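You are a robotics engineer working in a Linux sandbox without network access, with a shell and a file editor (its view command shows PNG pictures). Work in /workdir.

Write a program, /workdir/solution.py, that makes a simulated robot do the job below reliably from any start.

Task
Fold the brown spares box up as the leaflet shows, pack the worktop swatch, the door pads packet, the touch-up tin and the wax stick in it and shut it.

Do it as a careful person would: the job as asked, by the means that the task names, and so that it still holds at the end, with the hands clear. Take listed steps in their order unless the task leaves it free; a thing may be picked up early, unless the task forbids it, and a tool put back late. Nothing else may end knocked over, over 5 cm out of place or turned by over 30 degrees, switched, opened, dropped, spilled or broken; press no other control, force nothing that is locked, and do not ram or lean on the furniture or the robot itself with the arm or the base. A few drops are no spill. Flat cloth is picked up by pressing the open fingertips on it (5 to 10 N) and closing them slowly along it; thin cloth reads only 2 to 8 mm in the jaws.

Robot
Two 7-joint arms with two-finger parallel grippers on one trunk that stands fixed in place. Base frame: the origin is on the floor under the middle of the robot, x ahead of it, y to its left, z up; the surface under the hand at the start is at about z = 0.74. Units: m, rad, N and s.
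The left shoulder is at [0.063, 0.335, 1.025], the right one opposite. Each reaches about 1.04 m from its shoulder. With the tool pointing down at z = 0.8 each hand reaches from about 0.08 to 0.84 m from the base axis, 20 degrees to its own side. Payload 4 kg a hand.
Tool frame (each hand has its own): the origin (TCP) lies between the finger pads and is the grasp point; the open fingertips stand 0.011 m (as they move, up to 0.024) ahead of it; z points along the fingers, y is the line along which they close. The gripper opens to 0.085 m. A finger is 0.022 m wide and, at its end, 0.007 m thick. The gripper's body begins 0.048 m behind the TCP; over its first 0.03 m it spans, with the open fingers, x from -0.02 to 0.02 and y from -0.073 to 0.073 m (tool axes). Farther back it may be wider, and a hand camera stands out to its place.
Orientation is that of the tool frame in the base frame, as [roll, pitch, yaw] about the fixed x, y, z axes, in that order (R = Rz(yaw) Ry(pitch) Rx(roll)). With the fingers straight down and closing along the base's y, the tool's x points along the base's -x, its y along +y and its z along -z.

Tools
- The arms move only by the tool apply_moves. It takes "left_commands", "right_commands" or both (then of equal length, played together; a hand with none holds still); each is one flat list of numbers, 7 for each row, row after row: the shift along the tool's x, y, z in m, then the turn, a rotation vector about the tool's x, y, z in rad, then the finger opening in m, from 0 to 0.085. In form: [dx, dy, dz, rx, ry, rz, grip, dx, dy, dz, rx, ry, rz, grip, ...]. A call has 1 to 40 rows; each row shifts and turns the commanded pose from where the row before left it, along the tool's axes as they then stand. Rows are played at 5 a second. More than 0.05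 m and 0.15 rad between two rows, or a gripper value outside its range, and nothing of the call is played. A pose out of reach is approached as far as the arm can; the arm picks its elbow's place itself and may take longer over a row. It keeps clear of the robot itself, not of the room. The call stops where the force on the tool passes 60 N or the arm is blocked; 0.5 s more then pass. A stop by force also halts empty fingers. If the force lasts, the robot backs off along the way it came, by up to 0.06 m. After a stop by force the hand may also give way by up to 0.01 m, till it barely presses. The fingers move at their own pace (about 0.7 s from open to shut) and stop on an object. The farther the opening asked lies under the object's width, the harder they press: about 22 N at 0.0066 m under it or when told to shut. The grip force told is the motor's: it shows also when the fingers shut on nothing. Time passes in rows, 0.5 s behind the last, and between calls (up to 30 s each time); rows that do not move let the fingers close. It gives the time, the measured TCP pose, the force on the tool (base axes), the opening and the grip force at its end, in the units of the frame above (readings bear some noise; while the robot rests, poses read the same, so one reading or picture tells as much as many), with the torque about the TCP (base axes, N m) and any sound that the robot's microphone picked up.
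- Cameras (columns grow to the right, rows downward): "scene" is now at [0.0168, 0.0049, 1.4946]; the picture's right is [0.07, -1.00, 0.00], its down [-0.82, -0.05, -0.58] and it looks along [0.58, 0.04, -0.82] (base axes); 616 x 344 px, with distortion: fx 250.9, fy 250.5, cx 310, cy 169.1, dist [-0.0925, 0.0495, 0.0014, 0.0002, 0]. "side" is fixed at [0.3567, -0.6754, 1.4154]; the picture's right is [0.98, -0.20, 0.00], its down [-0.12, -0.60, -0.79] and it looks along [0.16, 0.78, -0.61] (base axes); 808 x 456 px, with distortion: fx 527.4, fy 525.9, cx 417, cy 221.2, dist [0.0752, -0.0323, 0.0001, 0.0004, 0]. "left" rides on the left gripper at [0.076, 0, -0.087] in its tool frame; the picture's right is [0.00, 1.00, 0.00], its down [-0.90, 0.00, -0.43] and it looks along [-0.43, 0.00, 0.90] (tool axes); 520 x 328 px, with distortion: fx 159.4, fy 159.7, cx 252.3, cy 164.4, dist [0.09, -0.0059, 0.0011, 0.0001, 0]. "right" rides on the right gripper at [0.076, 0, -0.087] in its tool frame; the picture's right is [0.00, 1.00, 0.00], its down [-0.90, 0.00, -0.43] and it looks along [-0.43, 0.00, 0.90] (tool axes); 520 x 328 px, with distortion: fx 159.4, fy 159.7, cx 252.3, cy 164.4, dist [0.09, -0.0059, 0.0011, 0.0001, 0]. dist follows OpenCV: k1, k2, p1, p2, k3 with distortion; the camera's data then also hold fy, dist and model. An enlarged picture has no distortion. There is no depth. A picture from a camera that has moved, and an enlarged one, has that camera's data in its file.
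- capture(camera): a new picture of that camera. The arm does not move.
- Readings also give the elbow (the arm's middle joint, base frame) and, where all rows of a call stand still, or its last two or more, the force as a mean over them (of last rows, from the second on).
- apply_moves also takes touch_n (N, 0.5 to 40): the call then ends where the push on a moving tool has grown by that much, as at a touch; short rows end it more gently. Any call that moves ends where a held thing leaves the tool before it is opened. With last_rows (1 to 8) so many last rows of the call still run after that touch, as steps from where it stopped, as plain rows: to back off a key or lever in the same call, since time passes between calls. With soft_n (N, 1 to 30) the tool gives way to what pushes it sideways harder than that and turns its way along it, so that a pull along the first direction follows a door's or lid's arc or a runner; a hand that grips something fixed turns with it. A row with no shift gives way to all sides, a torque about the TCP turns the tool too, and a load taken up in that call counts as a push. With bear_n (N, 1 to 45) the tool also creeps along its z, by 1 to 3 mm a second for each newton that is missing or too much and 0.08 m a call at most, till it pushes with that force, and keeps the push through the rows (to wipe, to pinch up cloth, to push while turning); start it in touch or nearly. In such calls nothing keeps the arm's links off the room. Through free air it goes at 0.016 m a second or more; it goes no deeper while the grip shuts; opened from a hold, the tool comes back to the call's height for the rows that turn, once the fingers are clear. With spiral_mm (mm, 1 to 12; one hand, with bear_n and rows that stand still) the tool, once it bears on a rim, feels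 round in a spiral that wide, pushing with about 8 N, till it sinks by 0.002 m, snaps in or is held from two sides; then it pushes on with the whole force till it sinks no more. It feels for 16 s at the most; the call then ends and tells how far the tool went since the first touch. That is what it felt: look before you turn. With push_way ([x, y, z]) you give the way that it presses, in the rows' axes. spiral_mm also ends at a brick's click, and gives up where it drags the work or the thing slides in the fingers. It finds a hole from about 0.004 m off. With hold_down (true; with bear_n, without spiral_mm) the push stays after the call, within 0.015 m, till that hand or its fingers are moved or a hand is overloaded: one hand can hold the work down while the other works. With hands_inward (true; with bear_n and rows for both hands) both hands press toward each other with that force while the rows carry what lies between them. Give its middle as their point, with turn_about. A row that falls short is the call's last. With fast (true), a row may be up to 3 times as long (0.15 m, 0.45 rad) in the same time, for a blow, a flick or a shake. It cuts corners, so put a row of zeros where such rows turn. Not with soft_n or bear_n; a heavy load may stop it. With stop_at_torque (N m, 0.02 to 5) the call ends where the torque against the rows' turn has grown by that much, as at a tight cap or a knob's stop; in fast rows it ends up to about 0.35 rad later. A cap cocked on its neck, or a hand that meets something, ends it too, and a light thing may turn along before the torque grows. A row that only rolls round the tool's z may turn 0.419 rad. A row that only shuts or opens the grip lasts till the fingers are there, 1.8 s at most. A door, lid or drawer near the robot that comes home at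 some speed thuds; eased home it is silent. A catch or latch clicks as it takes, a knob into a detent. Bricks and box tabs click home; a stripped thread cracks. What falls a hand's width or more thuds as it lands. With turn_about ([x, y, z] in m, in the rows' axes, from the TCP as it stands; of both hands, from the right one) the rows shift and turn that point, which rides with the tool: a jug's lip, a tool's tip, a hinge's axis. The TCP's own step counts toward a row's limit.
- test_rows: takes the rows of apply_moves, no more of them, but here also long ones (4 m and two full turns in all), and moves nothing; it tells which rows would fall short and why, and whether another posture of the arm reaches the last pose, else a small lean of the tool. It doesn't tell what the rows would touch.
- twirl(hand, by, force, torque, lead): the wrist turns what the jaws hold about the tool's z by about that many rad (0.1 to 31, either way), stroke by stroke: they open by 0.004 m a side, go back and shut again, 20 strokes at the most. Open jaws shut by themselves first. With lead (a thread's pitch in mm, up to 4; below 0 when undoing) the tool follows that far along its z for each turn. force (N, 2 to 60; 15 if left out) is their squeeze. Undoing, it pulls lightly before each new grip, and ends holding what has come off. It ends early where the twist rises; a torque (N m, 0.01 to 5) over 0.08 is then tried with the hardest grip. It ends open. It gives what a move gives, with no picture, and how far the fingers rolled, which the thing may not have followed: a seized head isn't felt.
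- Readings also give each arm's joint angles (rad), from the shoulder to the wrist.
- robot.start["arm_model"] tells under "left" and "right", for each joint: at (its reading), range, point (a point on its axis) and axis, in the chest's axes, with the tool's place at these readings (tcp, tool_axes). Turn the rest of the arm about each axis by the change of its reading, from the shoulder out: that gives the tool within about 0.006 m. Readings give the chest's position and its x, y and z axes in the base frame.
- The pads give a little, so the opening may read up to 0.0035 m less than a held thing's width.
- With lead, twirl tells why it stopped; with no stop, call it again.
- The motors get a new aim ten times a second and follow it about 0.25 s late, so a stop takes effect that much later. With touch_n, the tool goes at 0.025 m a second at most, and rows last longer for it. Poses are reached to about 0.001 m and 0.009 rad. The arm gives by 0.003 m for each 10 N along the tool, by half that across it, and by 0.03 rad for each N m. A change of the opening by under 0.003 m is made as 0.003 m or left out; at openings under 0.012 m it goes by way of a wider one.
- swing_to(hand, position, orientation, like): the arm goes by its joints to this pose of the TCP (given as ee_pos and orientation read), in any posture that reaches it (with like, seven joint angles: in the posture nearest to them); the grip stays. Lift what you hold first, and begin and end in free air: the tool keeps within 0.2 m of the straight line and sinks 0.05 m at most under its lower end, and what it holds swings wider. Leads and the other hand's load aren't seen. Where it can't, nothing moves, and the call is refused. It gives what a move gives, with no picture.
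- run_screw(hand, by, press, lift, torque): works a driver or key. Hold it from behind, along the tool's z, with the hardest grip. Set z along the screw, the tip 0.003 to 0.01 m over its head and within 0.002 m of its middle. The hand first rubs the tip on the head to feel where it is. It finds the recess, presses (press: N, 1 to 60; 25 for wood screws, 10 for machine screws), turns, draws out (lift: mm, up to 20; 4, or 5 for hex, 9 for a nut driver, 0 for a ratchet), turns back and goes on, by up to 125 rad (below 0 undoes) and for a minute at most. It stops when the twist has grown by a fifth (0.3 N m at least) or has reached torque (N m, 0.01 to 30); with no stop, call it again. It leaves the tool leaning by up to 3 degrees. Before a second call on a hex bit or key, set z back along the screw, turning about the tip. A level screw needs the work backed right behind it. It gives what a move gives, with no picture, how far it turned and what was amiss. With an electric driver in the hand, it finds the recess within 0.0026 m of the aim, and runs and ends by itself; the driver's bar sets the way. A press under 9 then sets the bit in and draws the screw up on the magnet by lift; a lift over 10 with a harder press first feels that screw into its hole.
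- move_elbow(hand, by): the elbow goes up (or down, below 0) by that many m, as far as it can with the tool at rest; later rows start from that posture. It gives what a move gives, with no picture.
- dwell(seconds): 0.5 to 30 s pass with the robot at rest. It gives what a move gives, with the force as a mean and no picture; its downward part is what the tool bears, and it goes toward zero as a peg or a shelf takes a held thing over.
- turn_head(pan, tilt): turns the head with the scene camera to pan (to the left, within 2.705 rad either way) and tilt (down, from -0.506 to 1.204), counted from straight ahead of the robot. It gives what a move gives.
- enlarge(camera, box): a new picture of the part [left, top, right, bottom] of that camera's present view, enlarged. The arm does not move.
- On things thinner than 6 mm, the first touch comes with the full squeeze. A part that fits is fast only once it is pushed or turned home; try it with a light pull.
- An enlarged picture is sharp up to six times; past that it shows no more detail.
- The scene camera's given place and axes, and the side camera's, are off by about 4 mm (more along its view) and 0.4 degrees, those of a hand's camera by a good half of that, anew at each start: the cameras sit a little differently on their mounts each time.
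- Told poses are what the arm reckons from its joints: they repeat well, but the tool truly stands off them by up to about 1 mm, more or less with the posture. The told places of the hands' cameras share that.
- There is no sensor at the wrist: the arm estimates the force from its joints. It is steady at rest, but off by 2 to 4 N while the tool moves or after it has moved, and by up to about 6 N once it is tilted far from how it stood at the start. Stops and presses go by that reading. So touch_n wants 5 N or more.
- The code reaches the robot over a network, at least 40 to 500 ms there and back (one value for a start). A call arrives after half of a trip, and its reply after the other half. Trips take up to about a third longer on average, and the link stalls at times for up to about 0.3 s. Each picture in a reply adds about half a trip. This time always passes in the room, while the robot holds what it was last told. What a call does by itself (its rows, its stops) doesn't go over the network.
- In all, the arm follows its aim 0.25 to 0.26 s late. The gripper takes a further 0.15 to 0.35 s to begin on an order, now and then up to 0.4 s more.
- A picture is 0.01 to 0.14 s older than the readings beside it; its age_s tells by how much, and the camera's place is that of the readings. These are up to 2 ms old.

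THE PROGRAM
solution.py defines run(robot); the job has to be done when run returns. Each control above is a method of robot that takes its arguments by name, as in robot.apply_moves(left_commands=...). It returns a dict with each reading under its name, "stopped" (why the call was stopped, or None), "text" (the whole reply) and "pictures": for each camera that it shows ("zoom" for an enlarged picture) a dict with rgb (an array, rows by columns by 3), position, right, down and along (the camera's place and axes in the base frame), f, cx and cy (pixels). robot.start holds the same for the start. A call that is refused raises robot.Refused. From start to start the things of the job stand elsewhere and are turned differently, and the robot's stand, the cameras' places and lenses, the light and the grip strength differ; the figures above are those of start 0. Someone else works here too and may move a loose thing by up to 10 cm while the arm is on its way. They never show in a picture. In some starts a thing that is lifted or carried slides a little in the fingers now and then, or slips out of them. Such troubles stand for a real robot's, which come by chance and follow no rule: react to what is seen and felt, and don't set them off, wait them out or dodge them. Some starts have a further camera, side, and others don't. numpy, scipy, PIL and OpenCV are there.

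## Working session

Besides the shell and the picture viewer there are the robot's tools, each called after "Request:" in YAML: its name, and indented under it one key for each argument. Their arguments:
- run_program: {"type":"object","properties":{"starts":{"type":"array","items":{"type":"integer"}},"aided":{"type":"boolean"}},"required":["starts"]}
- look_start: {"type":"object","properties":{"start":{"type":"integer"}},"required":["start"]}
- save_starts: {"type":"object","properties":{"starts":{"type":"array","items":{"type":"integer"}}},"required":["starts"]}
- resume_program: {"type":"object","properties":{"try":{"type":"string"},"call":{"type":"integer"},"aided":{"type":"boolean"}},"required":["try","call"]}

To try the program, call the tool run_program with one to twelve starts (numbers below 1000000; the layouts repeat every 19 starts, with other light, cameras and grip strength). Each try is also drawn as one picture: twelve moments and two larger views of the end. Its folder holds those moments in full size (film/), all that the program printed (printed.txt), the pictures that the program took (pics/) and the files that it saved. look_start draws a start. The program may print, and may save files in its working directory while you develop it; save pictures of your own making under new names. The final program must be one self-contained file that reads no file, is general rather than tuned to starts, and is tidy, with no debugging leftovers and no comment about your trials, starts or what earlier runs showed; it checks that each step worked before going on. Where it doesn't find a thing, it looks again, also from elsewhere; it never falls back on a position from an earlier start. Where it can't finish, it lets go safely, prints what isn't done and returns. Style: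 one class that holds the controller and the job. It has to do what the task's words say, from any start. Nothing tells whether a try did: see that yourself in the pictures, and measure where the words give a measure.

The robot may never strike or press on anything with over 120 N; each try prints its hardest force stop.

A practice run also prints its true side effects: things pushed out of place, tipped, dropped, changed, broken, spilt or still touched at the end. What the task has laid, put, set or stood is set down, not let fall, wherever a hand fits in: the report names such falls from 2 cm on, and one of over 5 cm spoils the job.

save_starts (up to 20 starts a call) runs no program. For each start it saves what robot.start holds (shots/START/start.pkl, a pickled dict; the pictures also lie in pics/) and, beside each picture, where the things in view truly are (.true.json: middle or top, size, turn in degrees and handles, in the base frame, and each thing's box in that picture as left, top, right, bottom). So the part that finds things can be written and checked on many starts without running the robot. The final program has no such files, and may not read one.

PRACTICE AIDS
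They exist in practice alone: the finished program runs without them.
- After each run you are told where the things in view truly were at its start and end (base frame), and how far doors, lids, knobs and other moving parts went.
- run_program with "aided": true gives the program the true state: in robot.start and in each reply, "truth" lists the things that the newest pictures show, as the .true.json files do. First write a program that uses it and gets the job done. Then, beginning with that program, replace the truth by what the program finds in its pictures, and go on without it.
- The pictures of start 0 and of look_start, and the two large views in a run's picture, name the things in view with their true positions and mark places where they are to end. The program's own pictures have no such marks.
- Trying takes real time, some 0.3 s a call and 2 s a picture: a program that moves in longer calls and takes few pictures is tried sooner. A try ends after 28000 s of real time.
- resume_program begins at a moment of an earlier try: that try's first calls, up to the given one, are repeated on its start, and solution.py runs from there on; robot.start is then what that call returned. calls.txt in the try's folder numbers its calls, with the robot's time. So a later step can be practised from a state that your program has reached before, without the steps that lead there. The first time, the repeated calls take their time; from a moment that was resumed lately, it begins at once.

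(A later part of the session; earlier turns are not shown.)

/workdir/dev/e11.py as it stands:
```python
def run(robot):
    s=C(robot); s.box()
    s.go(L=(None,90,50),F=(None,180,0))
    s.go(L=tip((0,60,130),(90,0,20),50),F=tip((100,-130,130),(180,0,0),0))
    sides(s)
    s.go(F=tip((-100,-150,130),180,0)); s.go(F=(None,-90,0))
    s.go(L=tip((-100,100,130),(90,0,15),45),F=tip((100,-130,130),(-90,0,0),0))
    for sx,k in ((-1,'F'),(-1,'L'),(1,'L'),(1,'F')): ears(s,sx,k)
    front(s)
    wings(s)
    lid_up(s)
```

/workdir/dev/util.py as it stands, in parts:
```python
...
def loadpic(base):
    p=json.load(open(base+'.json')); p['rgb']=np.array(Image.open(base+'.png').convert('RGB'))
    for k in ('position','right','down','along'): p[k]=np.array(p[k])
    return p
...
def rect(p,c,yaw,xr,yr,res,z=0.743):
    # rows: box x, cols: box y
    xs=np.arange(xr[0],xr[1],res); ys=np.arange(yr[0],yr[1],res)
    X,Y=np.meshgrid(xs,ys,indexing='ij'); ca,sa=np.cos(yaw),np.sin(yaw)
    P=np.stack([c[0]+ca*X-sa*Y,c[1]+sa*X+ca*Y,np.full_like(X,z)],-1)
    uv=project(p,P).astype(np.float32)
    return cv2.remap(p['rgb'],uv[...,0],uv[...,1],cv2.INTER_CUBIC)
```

Request:
resume_program:
  try: "runs/043_start14"
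  call: 200
  aided: true

```text
start 14: the program ran to its end; ended at 491 s after 47 calls; force stops 0; side effects: none; picture: runs/044_start14/film.png
truly, at the start (base frame, m): brown spares box middle [0.471, 0.035, 0.741], turned -176.0 degrees; worktop swatch middle [0.468, 0.37, 0.75], turned -162.0 degrees; brown spares box inside top [0.471, 0.033, 0.743], turned -176.0 degrees; door pads packet middle [0.54, -0.441, 0.75], turned -119.0 degrees; touch-up tin middle [0.597, 0.271, 0.753], turned -119.0 degrees; wax stick middle [0.755, 0.199, 0.749], turned 65.0 degrees; brown spares box back wall middle [0.478, -0.079, 0.741], turned to -0.0 degrees (shut 90.0, open 0.0); brown spares box right back ear middle [0.359, -0.085, 0.741], turned to 0.0 degrees (shut 90.0, open 0.0); brown spares box lid middle [0.485, -0.188, 0.741], turned to 0.0 degrees (shut 90.0, open 0.0); brown spares box right lid wing middle [0.377, -0.198, 0.741], turned to 0.0 degrees (shut 90.0, open 0.0); brown spares box left back ear middle [0.597, -0.07, 0.741], turned to 0.0 degrees (shut 90.0, open 0.0); brown spares box right side middle [0.352, 0.027, 0.741], turned to -0.0 degrees (shut 90.0, open 0.0); brown spares box left lid wing middle [0.594, -0.185, 0.741], turned to 0.0 degrees (shut 90.0, open 0.0); brown spares box inner wall middle [0.46, 0.21, 0.741], turned to -0.0 degrees (shut 90.0, open 0.0); brown spares box wall top middle [0.462, 0.18, 0.741], turned to -0.0 degrees (shut 90.0, open 0.0); brown spares box left side middle [0.59, 0.042, 0.741], turned to 0.0 degrees (shut 90.0, open 0.0)
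truly, at the end (base frame, m): brown spares box middle [0.483, 0.04, 0.742], turned -179.0 degrees; worktop swatch middle [0.468, 0.37, 0.75], turned -162.0 degrees; brown spares box inside top [0.483, 0.038, 0.743], turned -179.0 degrees; door pads packet middle [0.54, -0.441, 0.75], turned -119.0 degrees; touch-up tin middle [0.597, 0.271, 0.753], turned -119.0 degrees; wax stick middle [0.755, 0.199, 0.749], turned 65.0 degrees; brown spares box wall top middle [0.481, 0.123, 0.797], turned to 79.2 degrees (shut 90.0, open 0.0); brown spares box front wall middle [0.481, 0.126, 0.769], turned to 89.6 degrees (shut 90.0, open 0.0); brown spares box inner wall middle [0.481, 0.119, 0.771], turned to 99.9 degrees (shut 90.0, open 0.0); brown spares box lid flap middle [0.481, 0.116, 0.767], turned to 87.9 degrees (shut 90.0, open 0.0); brown spares box left front ear middle [0.543, 0.124, 0.769], turned to 89.6 degrees (shut 90.0, open 0.0); brown spares box right front ear middle [0.419, 0.121, 0.769], turned to 89.6 degrees (shut 90.0, open 0.0); brown spares box back wall middle [0.485, -0.047, 0.769], turned to 90.0 degrees (shut 90.0, open 0.0); brown spares box right back ear middle [0.423, -0.045, 0.769], turned to 89.6 degrees (shut 90.0, open 0.0); brown spares box left back ear middle [0.547, -0.042, 0.769], turned to 89.6 degrees (shut 90.0, open 0.0); brown spares box lid middle [0.483, 0.035, 0.793], turned to 92.3 degrees (shut 90.0, open 0.0)
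truly, parts that move: brown spares box back wall turns from 90 (shut) to 0 (open) degrees: -0 at the start, -0.1 to 90.5 on the way, 90 at the end; brown spares box right back ear turns from 90 (shut) to 0 (open) degrees: 0 at the start, -37.3 to 157 on the way, 89.6 at the end; brown spares box lid turns from 90 (shut) to 0 (open) degrees: 0 at the start, 0 to 92.3 on the way, 92.3 at the end; brown spares box right lid wing turns from 90 (shut) to 0 (open) degrees: 0 at the start, 0 to 163.1 on the way, 93.4 at the end; brown spares box left back ear turns from 90 (shut) to 0 (open) degrees: 0 at the start, -35.5 to 162.8 on the way, 89.6 at the end; brown spares box right side turns from 90 (shut) to 0 (open) degrees: -0 at the start, -0 to 149.2 on the way, 89.5 at the end; brown spares box left lid wing turns from 90 (shut) to 0 (open) degrees: 0 at the start, 0 to 172 on the way, 98.4 at the end; brown spares box inner wall turns from 90 (shut) to 0 (open) degrees: -0 at the start, -0 to 122.7 on the way, 99.9 at the end
0 INNER=100 TOP=79 far_be=90 far_fe=90 lid=69 nr_be=90 nr_fe=90
flap 68 84 t=432 |L -1.9 92.7 80.8 e[3.0 0.3 13.3] F[-0.4 4.1 21.3] w0 |F 0.3 -100.3 106.5 e[0.8 -2.0 -0.5] F[0.8 -2.6 2.0] w0
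  LOOK  [ 0.02 -1.    1.  ] 0 t0 BACK=90 FLAP=85 FRONT=90 INNER=100 TOP=79 far_be=90 far_fe=90 lid=70 nr_be=90 nr_fe=90
flap 69 98 t=434 |L -1.8 93.0 80.6 e[3.0 0.6 13.1] F[-0.5 4.6 21.1] w0 |F 0.7 -94.1 102.2 e[0.9 -2.3 0.0] F[0.3 -3.0 2.7] w0
  LOOK  [ 0.02 -1.    1.  ] 0 t0 BACK=90 FLAP=104 FRONT=90 INNER=100 TOP=79 far_be=90 far_fe=90 lid=71 nr_be=90 nr_fe=90
flap 72 100 t=435 |L -1.8 93.1 80.5 e[3.0 0.7 13.0] F[-0.6 4.6 21.1] w0 |F 0.6 -93.9 93.9 e[0.7 -1.7 0.0] F[0.4 -3.0 1.5] w0
  LOOK  [ 0.02 -1.    1.  ] 0 t0 BACK=90 FLAP=108 FRONT=90 INNER=100 TOP=79 far_be=90 far_fe=90 lid=74 nr_be=90 nr_fe=90
flap 76 99 t=436 |L -1.8 92.7 80.4 e[3.1 0.3 12.9] F[-0.6 4.3 21.3] w0 |F 0.6 -95.8 82.4 e[0.7 -1.9 -0.5] F[1.4 -3.2 2.2] w0
  LOOK  [ 0.02 -1.    1.  ] 0 t0 BACK=90 FLAP=107 FRONT=90 INNER=100 TOP=79 far_be=90 far_fe=90 lid=78 nr_be=90 nr_fe=90
flap 79 96 t=438 |L -1.8 92.7 80.4 e[3.1 0.3 12.9] F[-0.1 3.8 20.4] w0 |F 0.6 -97.2 80.1 e[0.7 -1.4 5.6] F[0.2 -3.2 13.0] w0
  LOOK  [ 0.02 -1.    1.  ] 0 t0 BACK=90 FLAP=104 FRONT=90 INNER=100 TOP=79 far_be=90 far_fe=90 lid=79 nr_be=90 nr_fe=90
off t=443 |L -1.4 87.4 81.6 e[3.4 0.8 13.8] F[-0.4 5.8 20.9] w0 |F 1.2 -114.3 152.9 e[1.2 -0.1 -0.7] F[1.1 1.2 -0.2] w0
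  LOOK  [ 0.02 -1.    1.  ] 0 t0 BACK=90 FLAP=97 FRONT=90 INNER=100 TOP=79 far_be=90 far_wing=98 lid=79 nr_be=90 nr_wing=93
l90 t=448 |L -1.4 86.7 81.2 e[3.4 0.1 13.4] F[-0.1 4.8 20.5] w0 |F 0.3 -50.3 80.3 e[0.9 0.0 -0.0] F[1.3 0.1 3.0] w0
  LOOK  [ 0.02 -1.    1.  ] 0 t0 BACK=90 FLAP=90 FRONT=90 INNER=100 TOP=79 far_be=90 far_fe=90 lid=90 nr_be=90 nr_fe=90
l90 t=450 |L -1.5 83.0 81.6 e[2.4 1.1 11.2] F[-1.0 4.8 18.2] w0 |F -0.7 -50.6 76.4 e[2.1 1.1 3.1] F[2.4 1.9 9.7] w0
  LOOK  [ 0.02 -1.    1.  ] 0 t0 BACK=90 FLAP=88 FRONT=90 INNER=100 TOP=79 far_be=90 far_fe=90 lid=92 nr_be=90 nr_fe=90
  LOOK  [ 0.04 -2.    1.  ] 0 t0 FLAP=88 FRONT=90 INNER=100 TOP=79 far_fe=90 far_wing=98 lid=92 nr_fe=90 nr_side=90 nr_wing=93
rel t=460 |L -1.0 204.4 173.5 e[-1.0 0.3 -0.1] F[-0.2 -0.4 2.3] w0 |F 0.9 -161.9 182.3 e[0.9 -1.9 -1.7] F[1.6 0.7 0.4] w0
  LOOK  [ 0.04 -2.    2.  ] 0 t0 BACK=90 FLAP=88 FRONT=90 INNER=100 TOP=79 far_be=90 far_fe=90 lid=92 nr_be=90 nr_fe=90
  LOOK  [ 0.04 -2.    2.  ] 0 t0 BACK=90 FLAP=88 FRONT=90 INNER=100 TOP=79 far_be=90 far_fe=90 lid=92 nr_be=90 nr_fe=90
```

```bash
cd /workdir
cp dev/st.py dev/st_ok044.py; head -24 runs/044_start14/printed.txt | cut -c1-190
```

```text
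  LOOK  [0. 0. 1.] 0 t0 BACK=27 FRONT=90 INNER=100 TOP=79 far_be=82 far_fe=90 far_side=89 nr_be=82 nr_fe=90 nr_side=89
F t=407 |L 0.2 378.5 273.0 e[-0.4 0.2 0.2] F[1.1 0.4 0.8] w0 |F 0.1 -88.3 83.9 e[4.2 1.9 12.0] F[4.4 2.5 21.2] w0
55 t=413 |L -1.2 198.1 129.3 e[-1.3 0.2 -0.2] F[-1.4 2.8 -0.1] w0 |F 0.1 -88.4 83.9 e[4.2 1.8 12.0] F[4.6 2.6 21.1] w0
90 t=416 |L -1.2 110.2 92.3 e[-1.2 0.5 -0.6] F[-2.0 1.9 1.2] w0 |F -0.0 -88.4 83.9 e[4.1 1.8 12.0] F[4.7 2.8 21.0] w0
  LOOK  [0. 0. 2.] 0 t0 BACK=88 FRONT=90 INNER=100 TOP=79 far_be=89 far_fe=90 far_wing=98 lid=10 nr_be=89 nr_fe=90
l55 t=419 |L -1.4 93.5 82.4 e[0.0 0.0 5.3] F[0.6 2.0 10.5] w0 |F -0.0 -88.5 83.9 e[4.1 1.7 12.0] F[4.6 2.7 20.8] w0
  LOOK  [0. 0. 1.] 0 t0 BACK=90 FLAP=52 FRONT=90 INNER=100 TOP=79 far_be=90 far_fe=90 lid=54 nr_be=90 nr_fe=90
clamp t=420 |L -1.8 97.1 79.3 e[3.0 -0.1 13.2] F[1.0 1.9 24.6] w0 |F -0.0 -88.5 83.9 e[4.1 1.7 12.0] F[4.9 2.5 21.0] w0
  LOOK  [0. 0. 1.] 0 t0 BACK=90 FLAP=52 FRONT=90 INNER=100 TOP=79 far_be=90 far_fe=90 lid=54 nr_be=90 nr_fe=90
F off t=423 |L -1.9 97.1 79.2 e[2.9 -0.1 13.1] F[0.8 2.1 25.4] w0 |F -0.1 -163.8 129.3 e[-0.1 -0.1 -0.3] F[0.3 1.1 0.6] w0
  LOOK  [0. 0. 1.] 0 t0 BACK=90 FLAP=52 FRONT=90 INNER=100 TOP=79 far_be=90 far_wing=98 lid=55 nr_be=90 nr_wing=93
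66 t=425 |L -1.8 93.2 80.7 e[3.0 0.8 13.2] F[-1.2 5.2 21.4] w0 |F -0.2 -163.5 129.1 e[-0.2 0.2 -0.5] F[0.4 1.4 0.8] w0
  LOOK  [0. 0. 1.] 0 t0 BACK=90 FLAP=52 FRONT=90 INNER=100 TOP=79 far_be=90 far_wing=98 lid=66 nr_be=90 nr_wing=93
  LOOK  [ 0.02 -1.    1.  ] 0 t0 BACK=90 FLAP=52 FRONT=90 INNER=100 TOP=79 far_be=90 far_wing=98 lid=66 nr_be=90 nr_wing=93
flap 66 58 t=430 |L -1.9 92.8 80.8 e[2.9 0.4 13.3] F[-0.5 4.2 21.7] w0 |F 0.7 -108.2 121.4 e[0.8 -0.2 -0.6] F[1.0 1.0 1.7] w0
  LOOK  [ 0.02 -1.    1.  ] 0 t0 BACK=90 FLAP=54 FRONT=90 INNER=100 TOP=79 far_be=90 far_fe=90 lid=68 nr_be=90 nr_fe=90
flap 67 70 t=431 |L -1.9 92.7 80.8 e[3.0 0.3 13.3] F[-0.4 4.1 21.5] w0 |F 0.8 -105.6 113.9 e[1.2 -1.3 -0.1] F[1.5 -0.4 3.1] w0
  LOOK  [ 0.02 -1.    1.  ] 0 t0 BACK=90 FLAP=66 FRONT=90 INNER=100 TOP=79 far_be=90 far_fe=90 lid=69 nr_be=90 nr_fe=90
flap 68 84 t=432 |L -1.9 92.7 80.8 e[3.0 0.3 13.3] F[-0.4 4.1 21.3] w0 |F 0.3 -100.3 106.5 e[0.8 -2.0 -0.5] F[0.8 -2.6 2.0] w0
  LOOK  [ 0.02 -1.    1.  ] 0 t0 BACK=90 FLAP=85 FRONT=90 INNER=100 TOP=79 far_be=90 far_fe=90 lid=70 nr_be=90 nr_fe=90
flap 69 98 t=434 |L -1.8 93.0 80.6 e[3.0 0.6 13.1] F[-0.5 4.6 21.1] w0 |F 0.7 -94.1 102.2 e[0.9 -2.3 0.0] F[0.3 -3.0 2.7] w0
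  LOOK  [ 0.02 -1.    1.  ] 0 t0 BACK=90 FLAP=104 FRONT=90 INNER=100 TOP=79 far_be=90 far_fe=90 lid=71 nr_be=90 nr_fe=90
flap 72 100 t=435 |L -1.8 93.1 80.5 e[3.0 0.7 13.0] F[-0.6 4.6 21.1] w0 |F 0.6 -93.9 93.9 e[0.7 -1.7 0.0] F[0.4 -3.0 1.5] w0
  LOOK  [ 0.02 -1.    1.  ] 0 t0 BACK=90 FLAP=108 FRONT=90 INNER=100 TOP=79 far_be=90 far_fe=90 lid=74 nr_be=90 nr_fe=90
```

View /workdir/runs/044_start14/film.png

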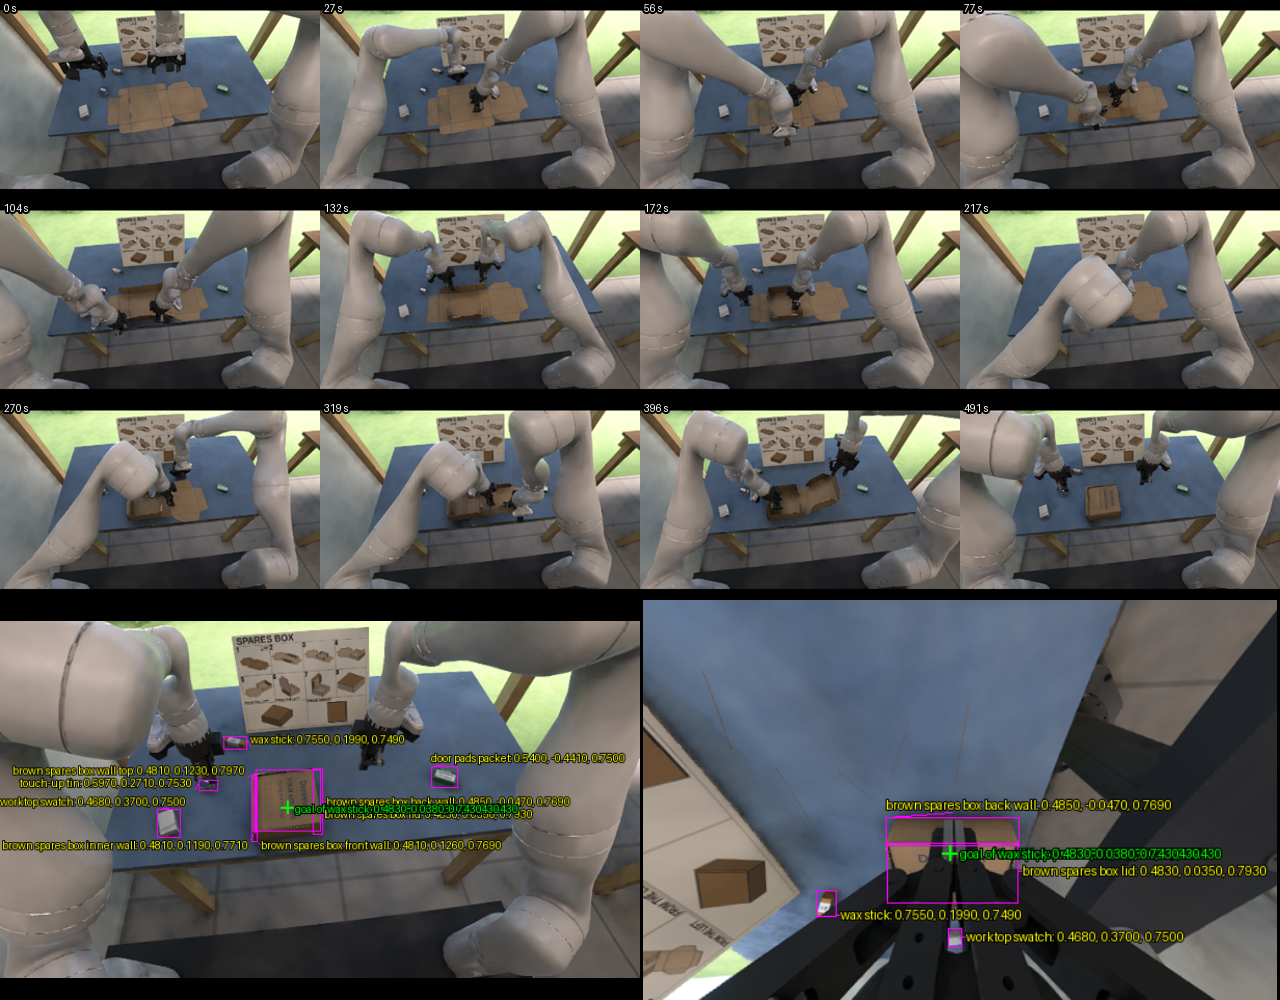

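```bash
cd /workdir; cat dev/util.py; ls shots/3 shots/3/pics; python3 - <<'E'
import json,glob,pickle
import numpy as np
for n in range(19):
    T={}
    for f in glob.glob(f'shots/{n}/pics/*.true.json'):
        j=json.load(open(f))
        for x in (j if isinstance(j,list) else j.get('things',j)):
            T[x['name']]=x
    st=pickle.load(open(f'shots/{n}/start.pkl','rb'))
    def g(k):
        x=T.get(k)
        return '%.2f,%5.2f,%4d'%(x['centre'][0],x['centre'][1],x.get('yaw',0)) if x else '      none     '
    print(n,'box',g('brown spares box'),'| sw',g('worktop swatch'),'| pk',g('door pads packet'),'| tin',g('touch-up tin'),'| wax',g('wax stick'),list(st['pictures']).count('side'),np.round(st['left_ee_pos'],2),np.round(st['right_ee_pos'],2),'z%.3f'%T['brown spares box']['centre'][2])
print(set(T)); print({k:v for k,v in st.items() if k not in('pictures','arm_model','text')}); print({k:v for k,v in st['pictures']['scene'].items() if k!='rgb'})
E
```

```text
import numpy as np, json, cv2, pickle
from PIL import Image
def loadpic(base):
    p=json.load(open(base+'.json')); p['rgb']=np.array(Image.open(base+'.png').convert('RGB'))
    for k in ('position','right','down','along'): p[k]=np.array(p[k])
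    return p
def project(p,P):
    d=np.asarray(P,float)-p['position']
    z=d@p['along']; x=d@p['right']/z; y=d@p['down']/z
    if 'dist' in p:
        k1,k2,p1,p2,k3=p['dist']; r2=x*x+y*y; g=1+k1*r2+k2*r2*r2+k3*r2**3
        x,y=x*g+2*p1*x*y+p2*(r2+2*x*x), y*g+p1*(r2+2*y*y)+2*p2*x*y
    return np.stack([p['f']*x+p['cx'],p.get('fy',p['f'])*y+p['cy']],-1)
def rect(p,c,yaw,xr,yr,res,z=0.743):
    # rows: box x, cols: box y
    xs=np.arange(xr[0],xr[1],res); ys=np.arange(yr[0],yr[1],res)
    X,Y=np.meshgrid(xs,ys,indexing='ij'); ca,sa=np.cos(yaw),np.sin(yaw)
    P=np.stack([c[0]+ca*X-sa*Y,c[1]+sa*X+ca*Y,np.full_like(X,z)],-1)
    uv=project(p,P).astype(np.float32)
    return cv2.remap(p['rgb'],uv[...,0],uv[...,1],cv2.INTER_CUBIC)
shots/3:
pics
start.pkl

shots/3/pics:
000_left.json
000_left.png
000_left.true.json
000_right.json
000_right.png
000_right.true.json
000_scene.json
000_scene.png
000_scene.true.json
000_side.json
000_side.png
000_side.true.json
0 box 0.62,-0.08,   4 | sw 0.40, 0.33, 101 | pk 0.41,-0.03, -81 | tin 0.49, 0.36,-145 | wax 0.78, 0.34,  -5 1 [0.49 0.39 1.03] [ 0.46 -0.06  1.01] z0.741
1 box 0.62,-0.02,   4 | sw 0.56, 0.39, 130 | pk 0.75,-0.38, -85 | tin 0.83, 0.30,  17 | wax 0.75, 0.41,  86 1 [0.5  0.33 1.  ] [ 0.52 -0.15  0.98] z0.741
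2 box 0.61, 0.08, 173 | sw 0.84, 0.21,  19 | pk 0.48,-0.45, -99 | tin 0.48, 0.30,  99 | wax 0.60, 0.40,-154 1 [0.54 0.38 1.01] [ 0.53 -0.12  1.  ] z0.741
3 box 0.59,-0.03,-169 | sw 0.56, 0.40, 139 | pk 0.54,-0.49,  13 | tin 0.51, 0.24, -34 | wax 0.73, 0.24,-143 1 [0.5  0.21 0.99] [ 0.51 -0.18  0.97] z0.741
4 box 0.54, 0.01, 173 | sw 0.78, 0.28, 169 | pk 0.52,-0.42,-178 | tin 0.55, 0.28, 151 | wax 0.45, 0.25,  70 1 [0.49 0.24 1.02] [ 0.52 -0.16  1.  ] z0.741
5 box 0.56, 0.14, 179 | sw 0.62, 0.39, -23 | pk 0.56,-0.32, -94 | tin 0.51, 0.42,  58 | wax 0.58, 0.52,-176 1 [0.46 0.42 1.02] [ 0.38 -0.01  1.06] z0.741
6 box 0.54, 0.12, 177 | sw 0.54, 0.42,  93 | pk 0.44,-0.29, 134 | tin 0.79, 0.32,-152 | wax 0.40, 0.34, 158 1 [0.55 0.38 0.99] [ 0.53 -0.1   1.  ] z0.741
7 box 0.55, 0.02, 154 | sw 0.72, 0.35, -79 | pk 0.60,-0.31,  44 | tin 0.51, 0.27,   5 | wax 0.79, 0.14, 139 1 [0.46 0.29 1.02] [ 0.44 -0.15  1.08] z0.741
8 box 0.55,-0.06, 171 | sw 0.56, 0.34, 145 | pk 0.53,-0.53,  80 | tin 0.46, 0.20, -89 | wax 0.76, 0.29,-133 1 [0.47 0.27 1.07] [ 0.52 -0.17  1.01] z0.741
9 box 0.52, 0.03, 179 | sw 0.48, 0.40, 103 | pk 0.66,-0.35,-139 | tin 0.69, 0.33, -95 | wax 0.79, 0.25,  10 1 [0.46 0.35 1.04] [ 0.45 -0.09  1.04] z0.741
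10 box 0.53, 0.06, 179 | sw 0.81, 0.26, -91 | pk 0.51,-0.41,  58 | tin 0.70, 0.34,  13 | wax 0.67, 0.46,  27 1 [0.51 0.37 1.02] [ 0.45 -0.09  1.06] z0.741
11 box 0.52, 0.16,-172 | sw 0.58, 0.43, -84 | pk 0.65,-0.33, -84 | tin 0.74, 0.54, -67 | wax 0.76, 0.41, -21 1 [0.42 0.45 1.08] [ 0.38 -0.01  1.01] z0.741
12 box 0.51,-0.10, -12 | sw 0.42, 0.27,  73 | pk 0.43,-0.36,-168 | tin 0.45, 0.40, -10 | wax 0.56, 0.34, 172 1 [0.49 0.34 1.02] [ 0.44 -0.14  1.06] z0.741
13 box 0.50,-0.05, 154 | sw 0.51, 0.37,-102 | pk 0.58,-0.38,   8 | tin 0.40, 0.24, -90 | wax 0.70, 0.19,-135 1 [0.5  0.2  0.97] [ 0.5  -0.21  0.98] z0.741
14 box 0.47, 0.04,-176 | sw 0.47, 0.37,-162 | pk 0.54,-0.44,-119 | tin 0.60, 0.27,-119 | wax 0.76, 0.20,  65 1 [0.41 0.2  1.08] [ 0.45 -0.08  1.03] z0.741
15 box 0.60, 0.11, 167 | sw 0.80, 0.30,  44 | pk 0.57,-0.33, -92 | tin 0.49, 0.36, -88 | wax 0.68, 0.38,-124 1 [0.53 0.34 0.97] [ 0.45 -0.09  1.05] z0.741
16 box 0.54, 0.09,-159 | sw 0.57, 0.36,  15 | pk 0.64,-0.41, 126 | tin 0.45, 0.36, 178 | wax 0.58, 0.48,-127 1 [0.48 0.4  1.  ] [ 0.37 -0.03  1.04] z0.741
17 box 0.51, 0.12,-152 | sw 0.57, 0.37,  22 | pk 0.59,-0.40,-162 | tin 0.74, 0.38,-136 | wax 0.77, 0.27,  19 1 [0.46 0.29 1.07] [ 0.45 -0.1   1.07] z0.741
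18 box 0.60, 0.14, 161 | sw 0.71, 0.48, 174 | pk 0.60,-0.31,   9 | tin 0.52, 0.48,  41 | wax 0.74, 0.38,-143 1 [0.52 0.42 0.99] [ 0.38 -0.01  1.01] z0.741
{'brown spares box right back ear', 'wax stick', 'brown spares box lid flap', 'door pads packet', 'brown spares box front wall', 'brown spares box', 'brown spares box right front ear', 'touch-up tin', 'brown spares box lid', 'brown spares box right side', 'brown spares box inside', 'brown spares box right lid wing', 'brown spares box wall top', 'brown spares box inner wall', 'worktop swatch', 'brown spares box back wall'}
{'stopped': None, 'time_s': 0.0, 'left_ee_pos': [0.5205, 0.4236, 0.9942], 'left_orientation': [-3.141, 0.0, -3.14], 'left_ft_force': [0.0, 0.0, 0.0], 'left_torque': [0.0, 0.0, 0.0], 'left_width': 0.0851, 'left_grip_force': 0.1, 'left_joint angles': [0.318, 0.503, 0.82, 1.504, -0.374, 1.297, -2.601], 'left_elbow': [0.2589, 0.2728, 1.391], 'right_ee_pos': [0.3758, -0.0123, 1.0088], 'right_orientation': [3.141, 0.0, -3.141], 'right_ft_force': [0.0, 0.0, 0.0], 'right_torque': [0.0, 0.0, 0.0], 'right_width': 0.0851, 'right_grip_force': 0.0, 'right_joint angles': [0.766, 0.365, -0.026, 1.529, 0.01, 1.246, 2.347], 'right_elbow': [0.1719, -0.2299, 1.4179], 'chest position': [-0.0001, -0.0, 1.025], 'chest axes': [[1.0, 0.0, 0.0], [0.0, 1.0, 0.0], [0.0, 0.0, 1.0]], 'head pan, tilt': [0.389, 0.778]}
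{'position': array([0.0204, 0.0313, 1.5085]), 'right': array([ 0.3798, -0.9251,  0.    ]), 'down': array([-0.6494, -0.2667, -0.7121]), 'along': array([ 0.6588,  0.2705, -0.7021]), 'f': 226.5, 'cx': 310.0, 'cy': 169.1, 'fy': 226.2, 'dist': array([-0.0925,  0.0495,  0.0014,  0.0002,  0.    ]), 'model': 'radial', 'age_s': 0.027}
```

```bash
cd /workdir; cat > dev/plan.py <<'E'
import sys; sys.path.insert(0,'dev')
from util import *
import glob
tiles=[]
for n in range(19):
    p=loadpic(f'shots/{n}/pics/000_scene')
    im=rect(p,(0,0),0,(0.25,1.05),(-0.7,0.7),0.0036,0.74)[::-1,::-1].copy()
    def px(x,y): return int((0.7-y)/0.0036),int((1.05-x)/0.0036)
    for x in (0.4,0.6,0.8): cv2.line(im,px(x,0.7),px(x,0.66),(255,255,0),1)
    cv2.drawMarker(im,px(0.5,0),(255,0,0),cv2.MARKER_CROSS,8)
    cv2.putText(im,str(n),(4,16),0,0.6,(255,0,0),2)
    tiles.append(im)
tiles.append(tiles[0]*0)
Image.fromarray(np.vstack([np.hstack(tiles[i*4:i*4+4]) for i in range(5)])).save('dev/plan.png')
E
python3 dev/plan.py
```

```text
(no output)
```

View /workdir/dev/plan.png

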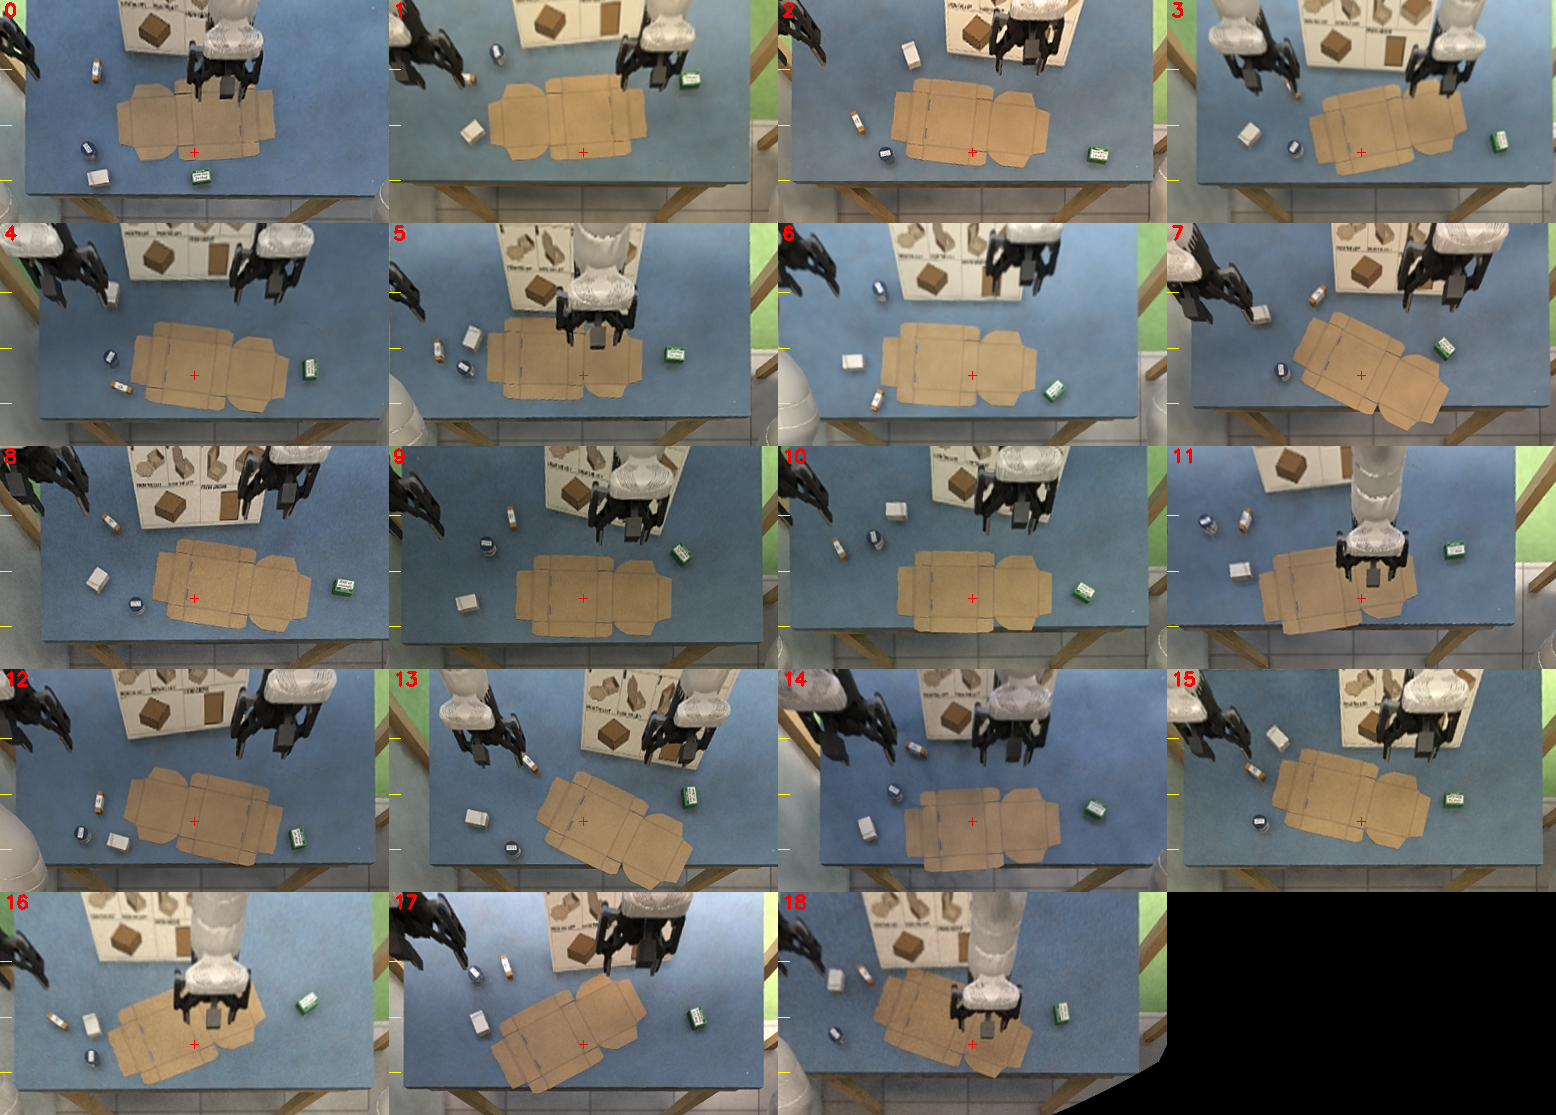

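```bash
cd /workdir; cp dev/e11.py dev/e17.py; echo "    s.relocate(); shut(s)" >> dev/e17.py; cat dev/lib.py dev/st.py dev/e17.py > solution.py
```

```text
(no output)
```

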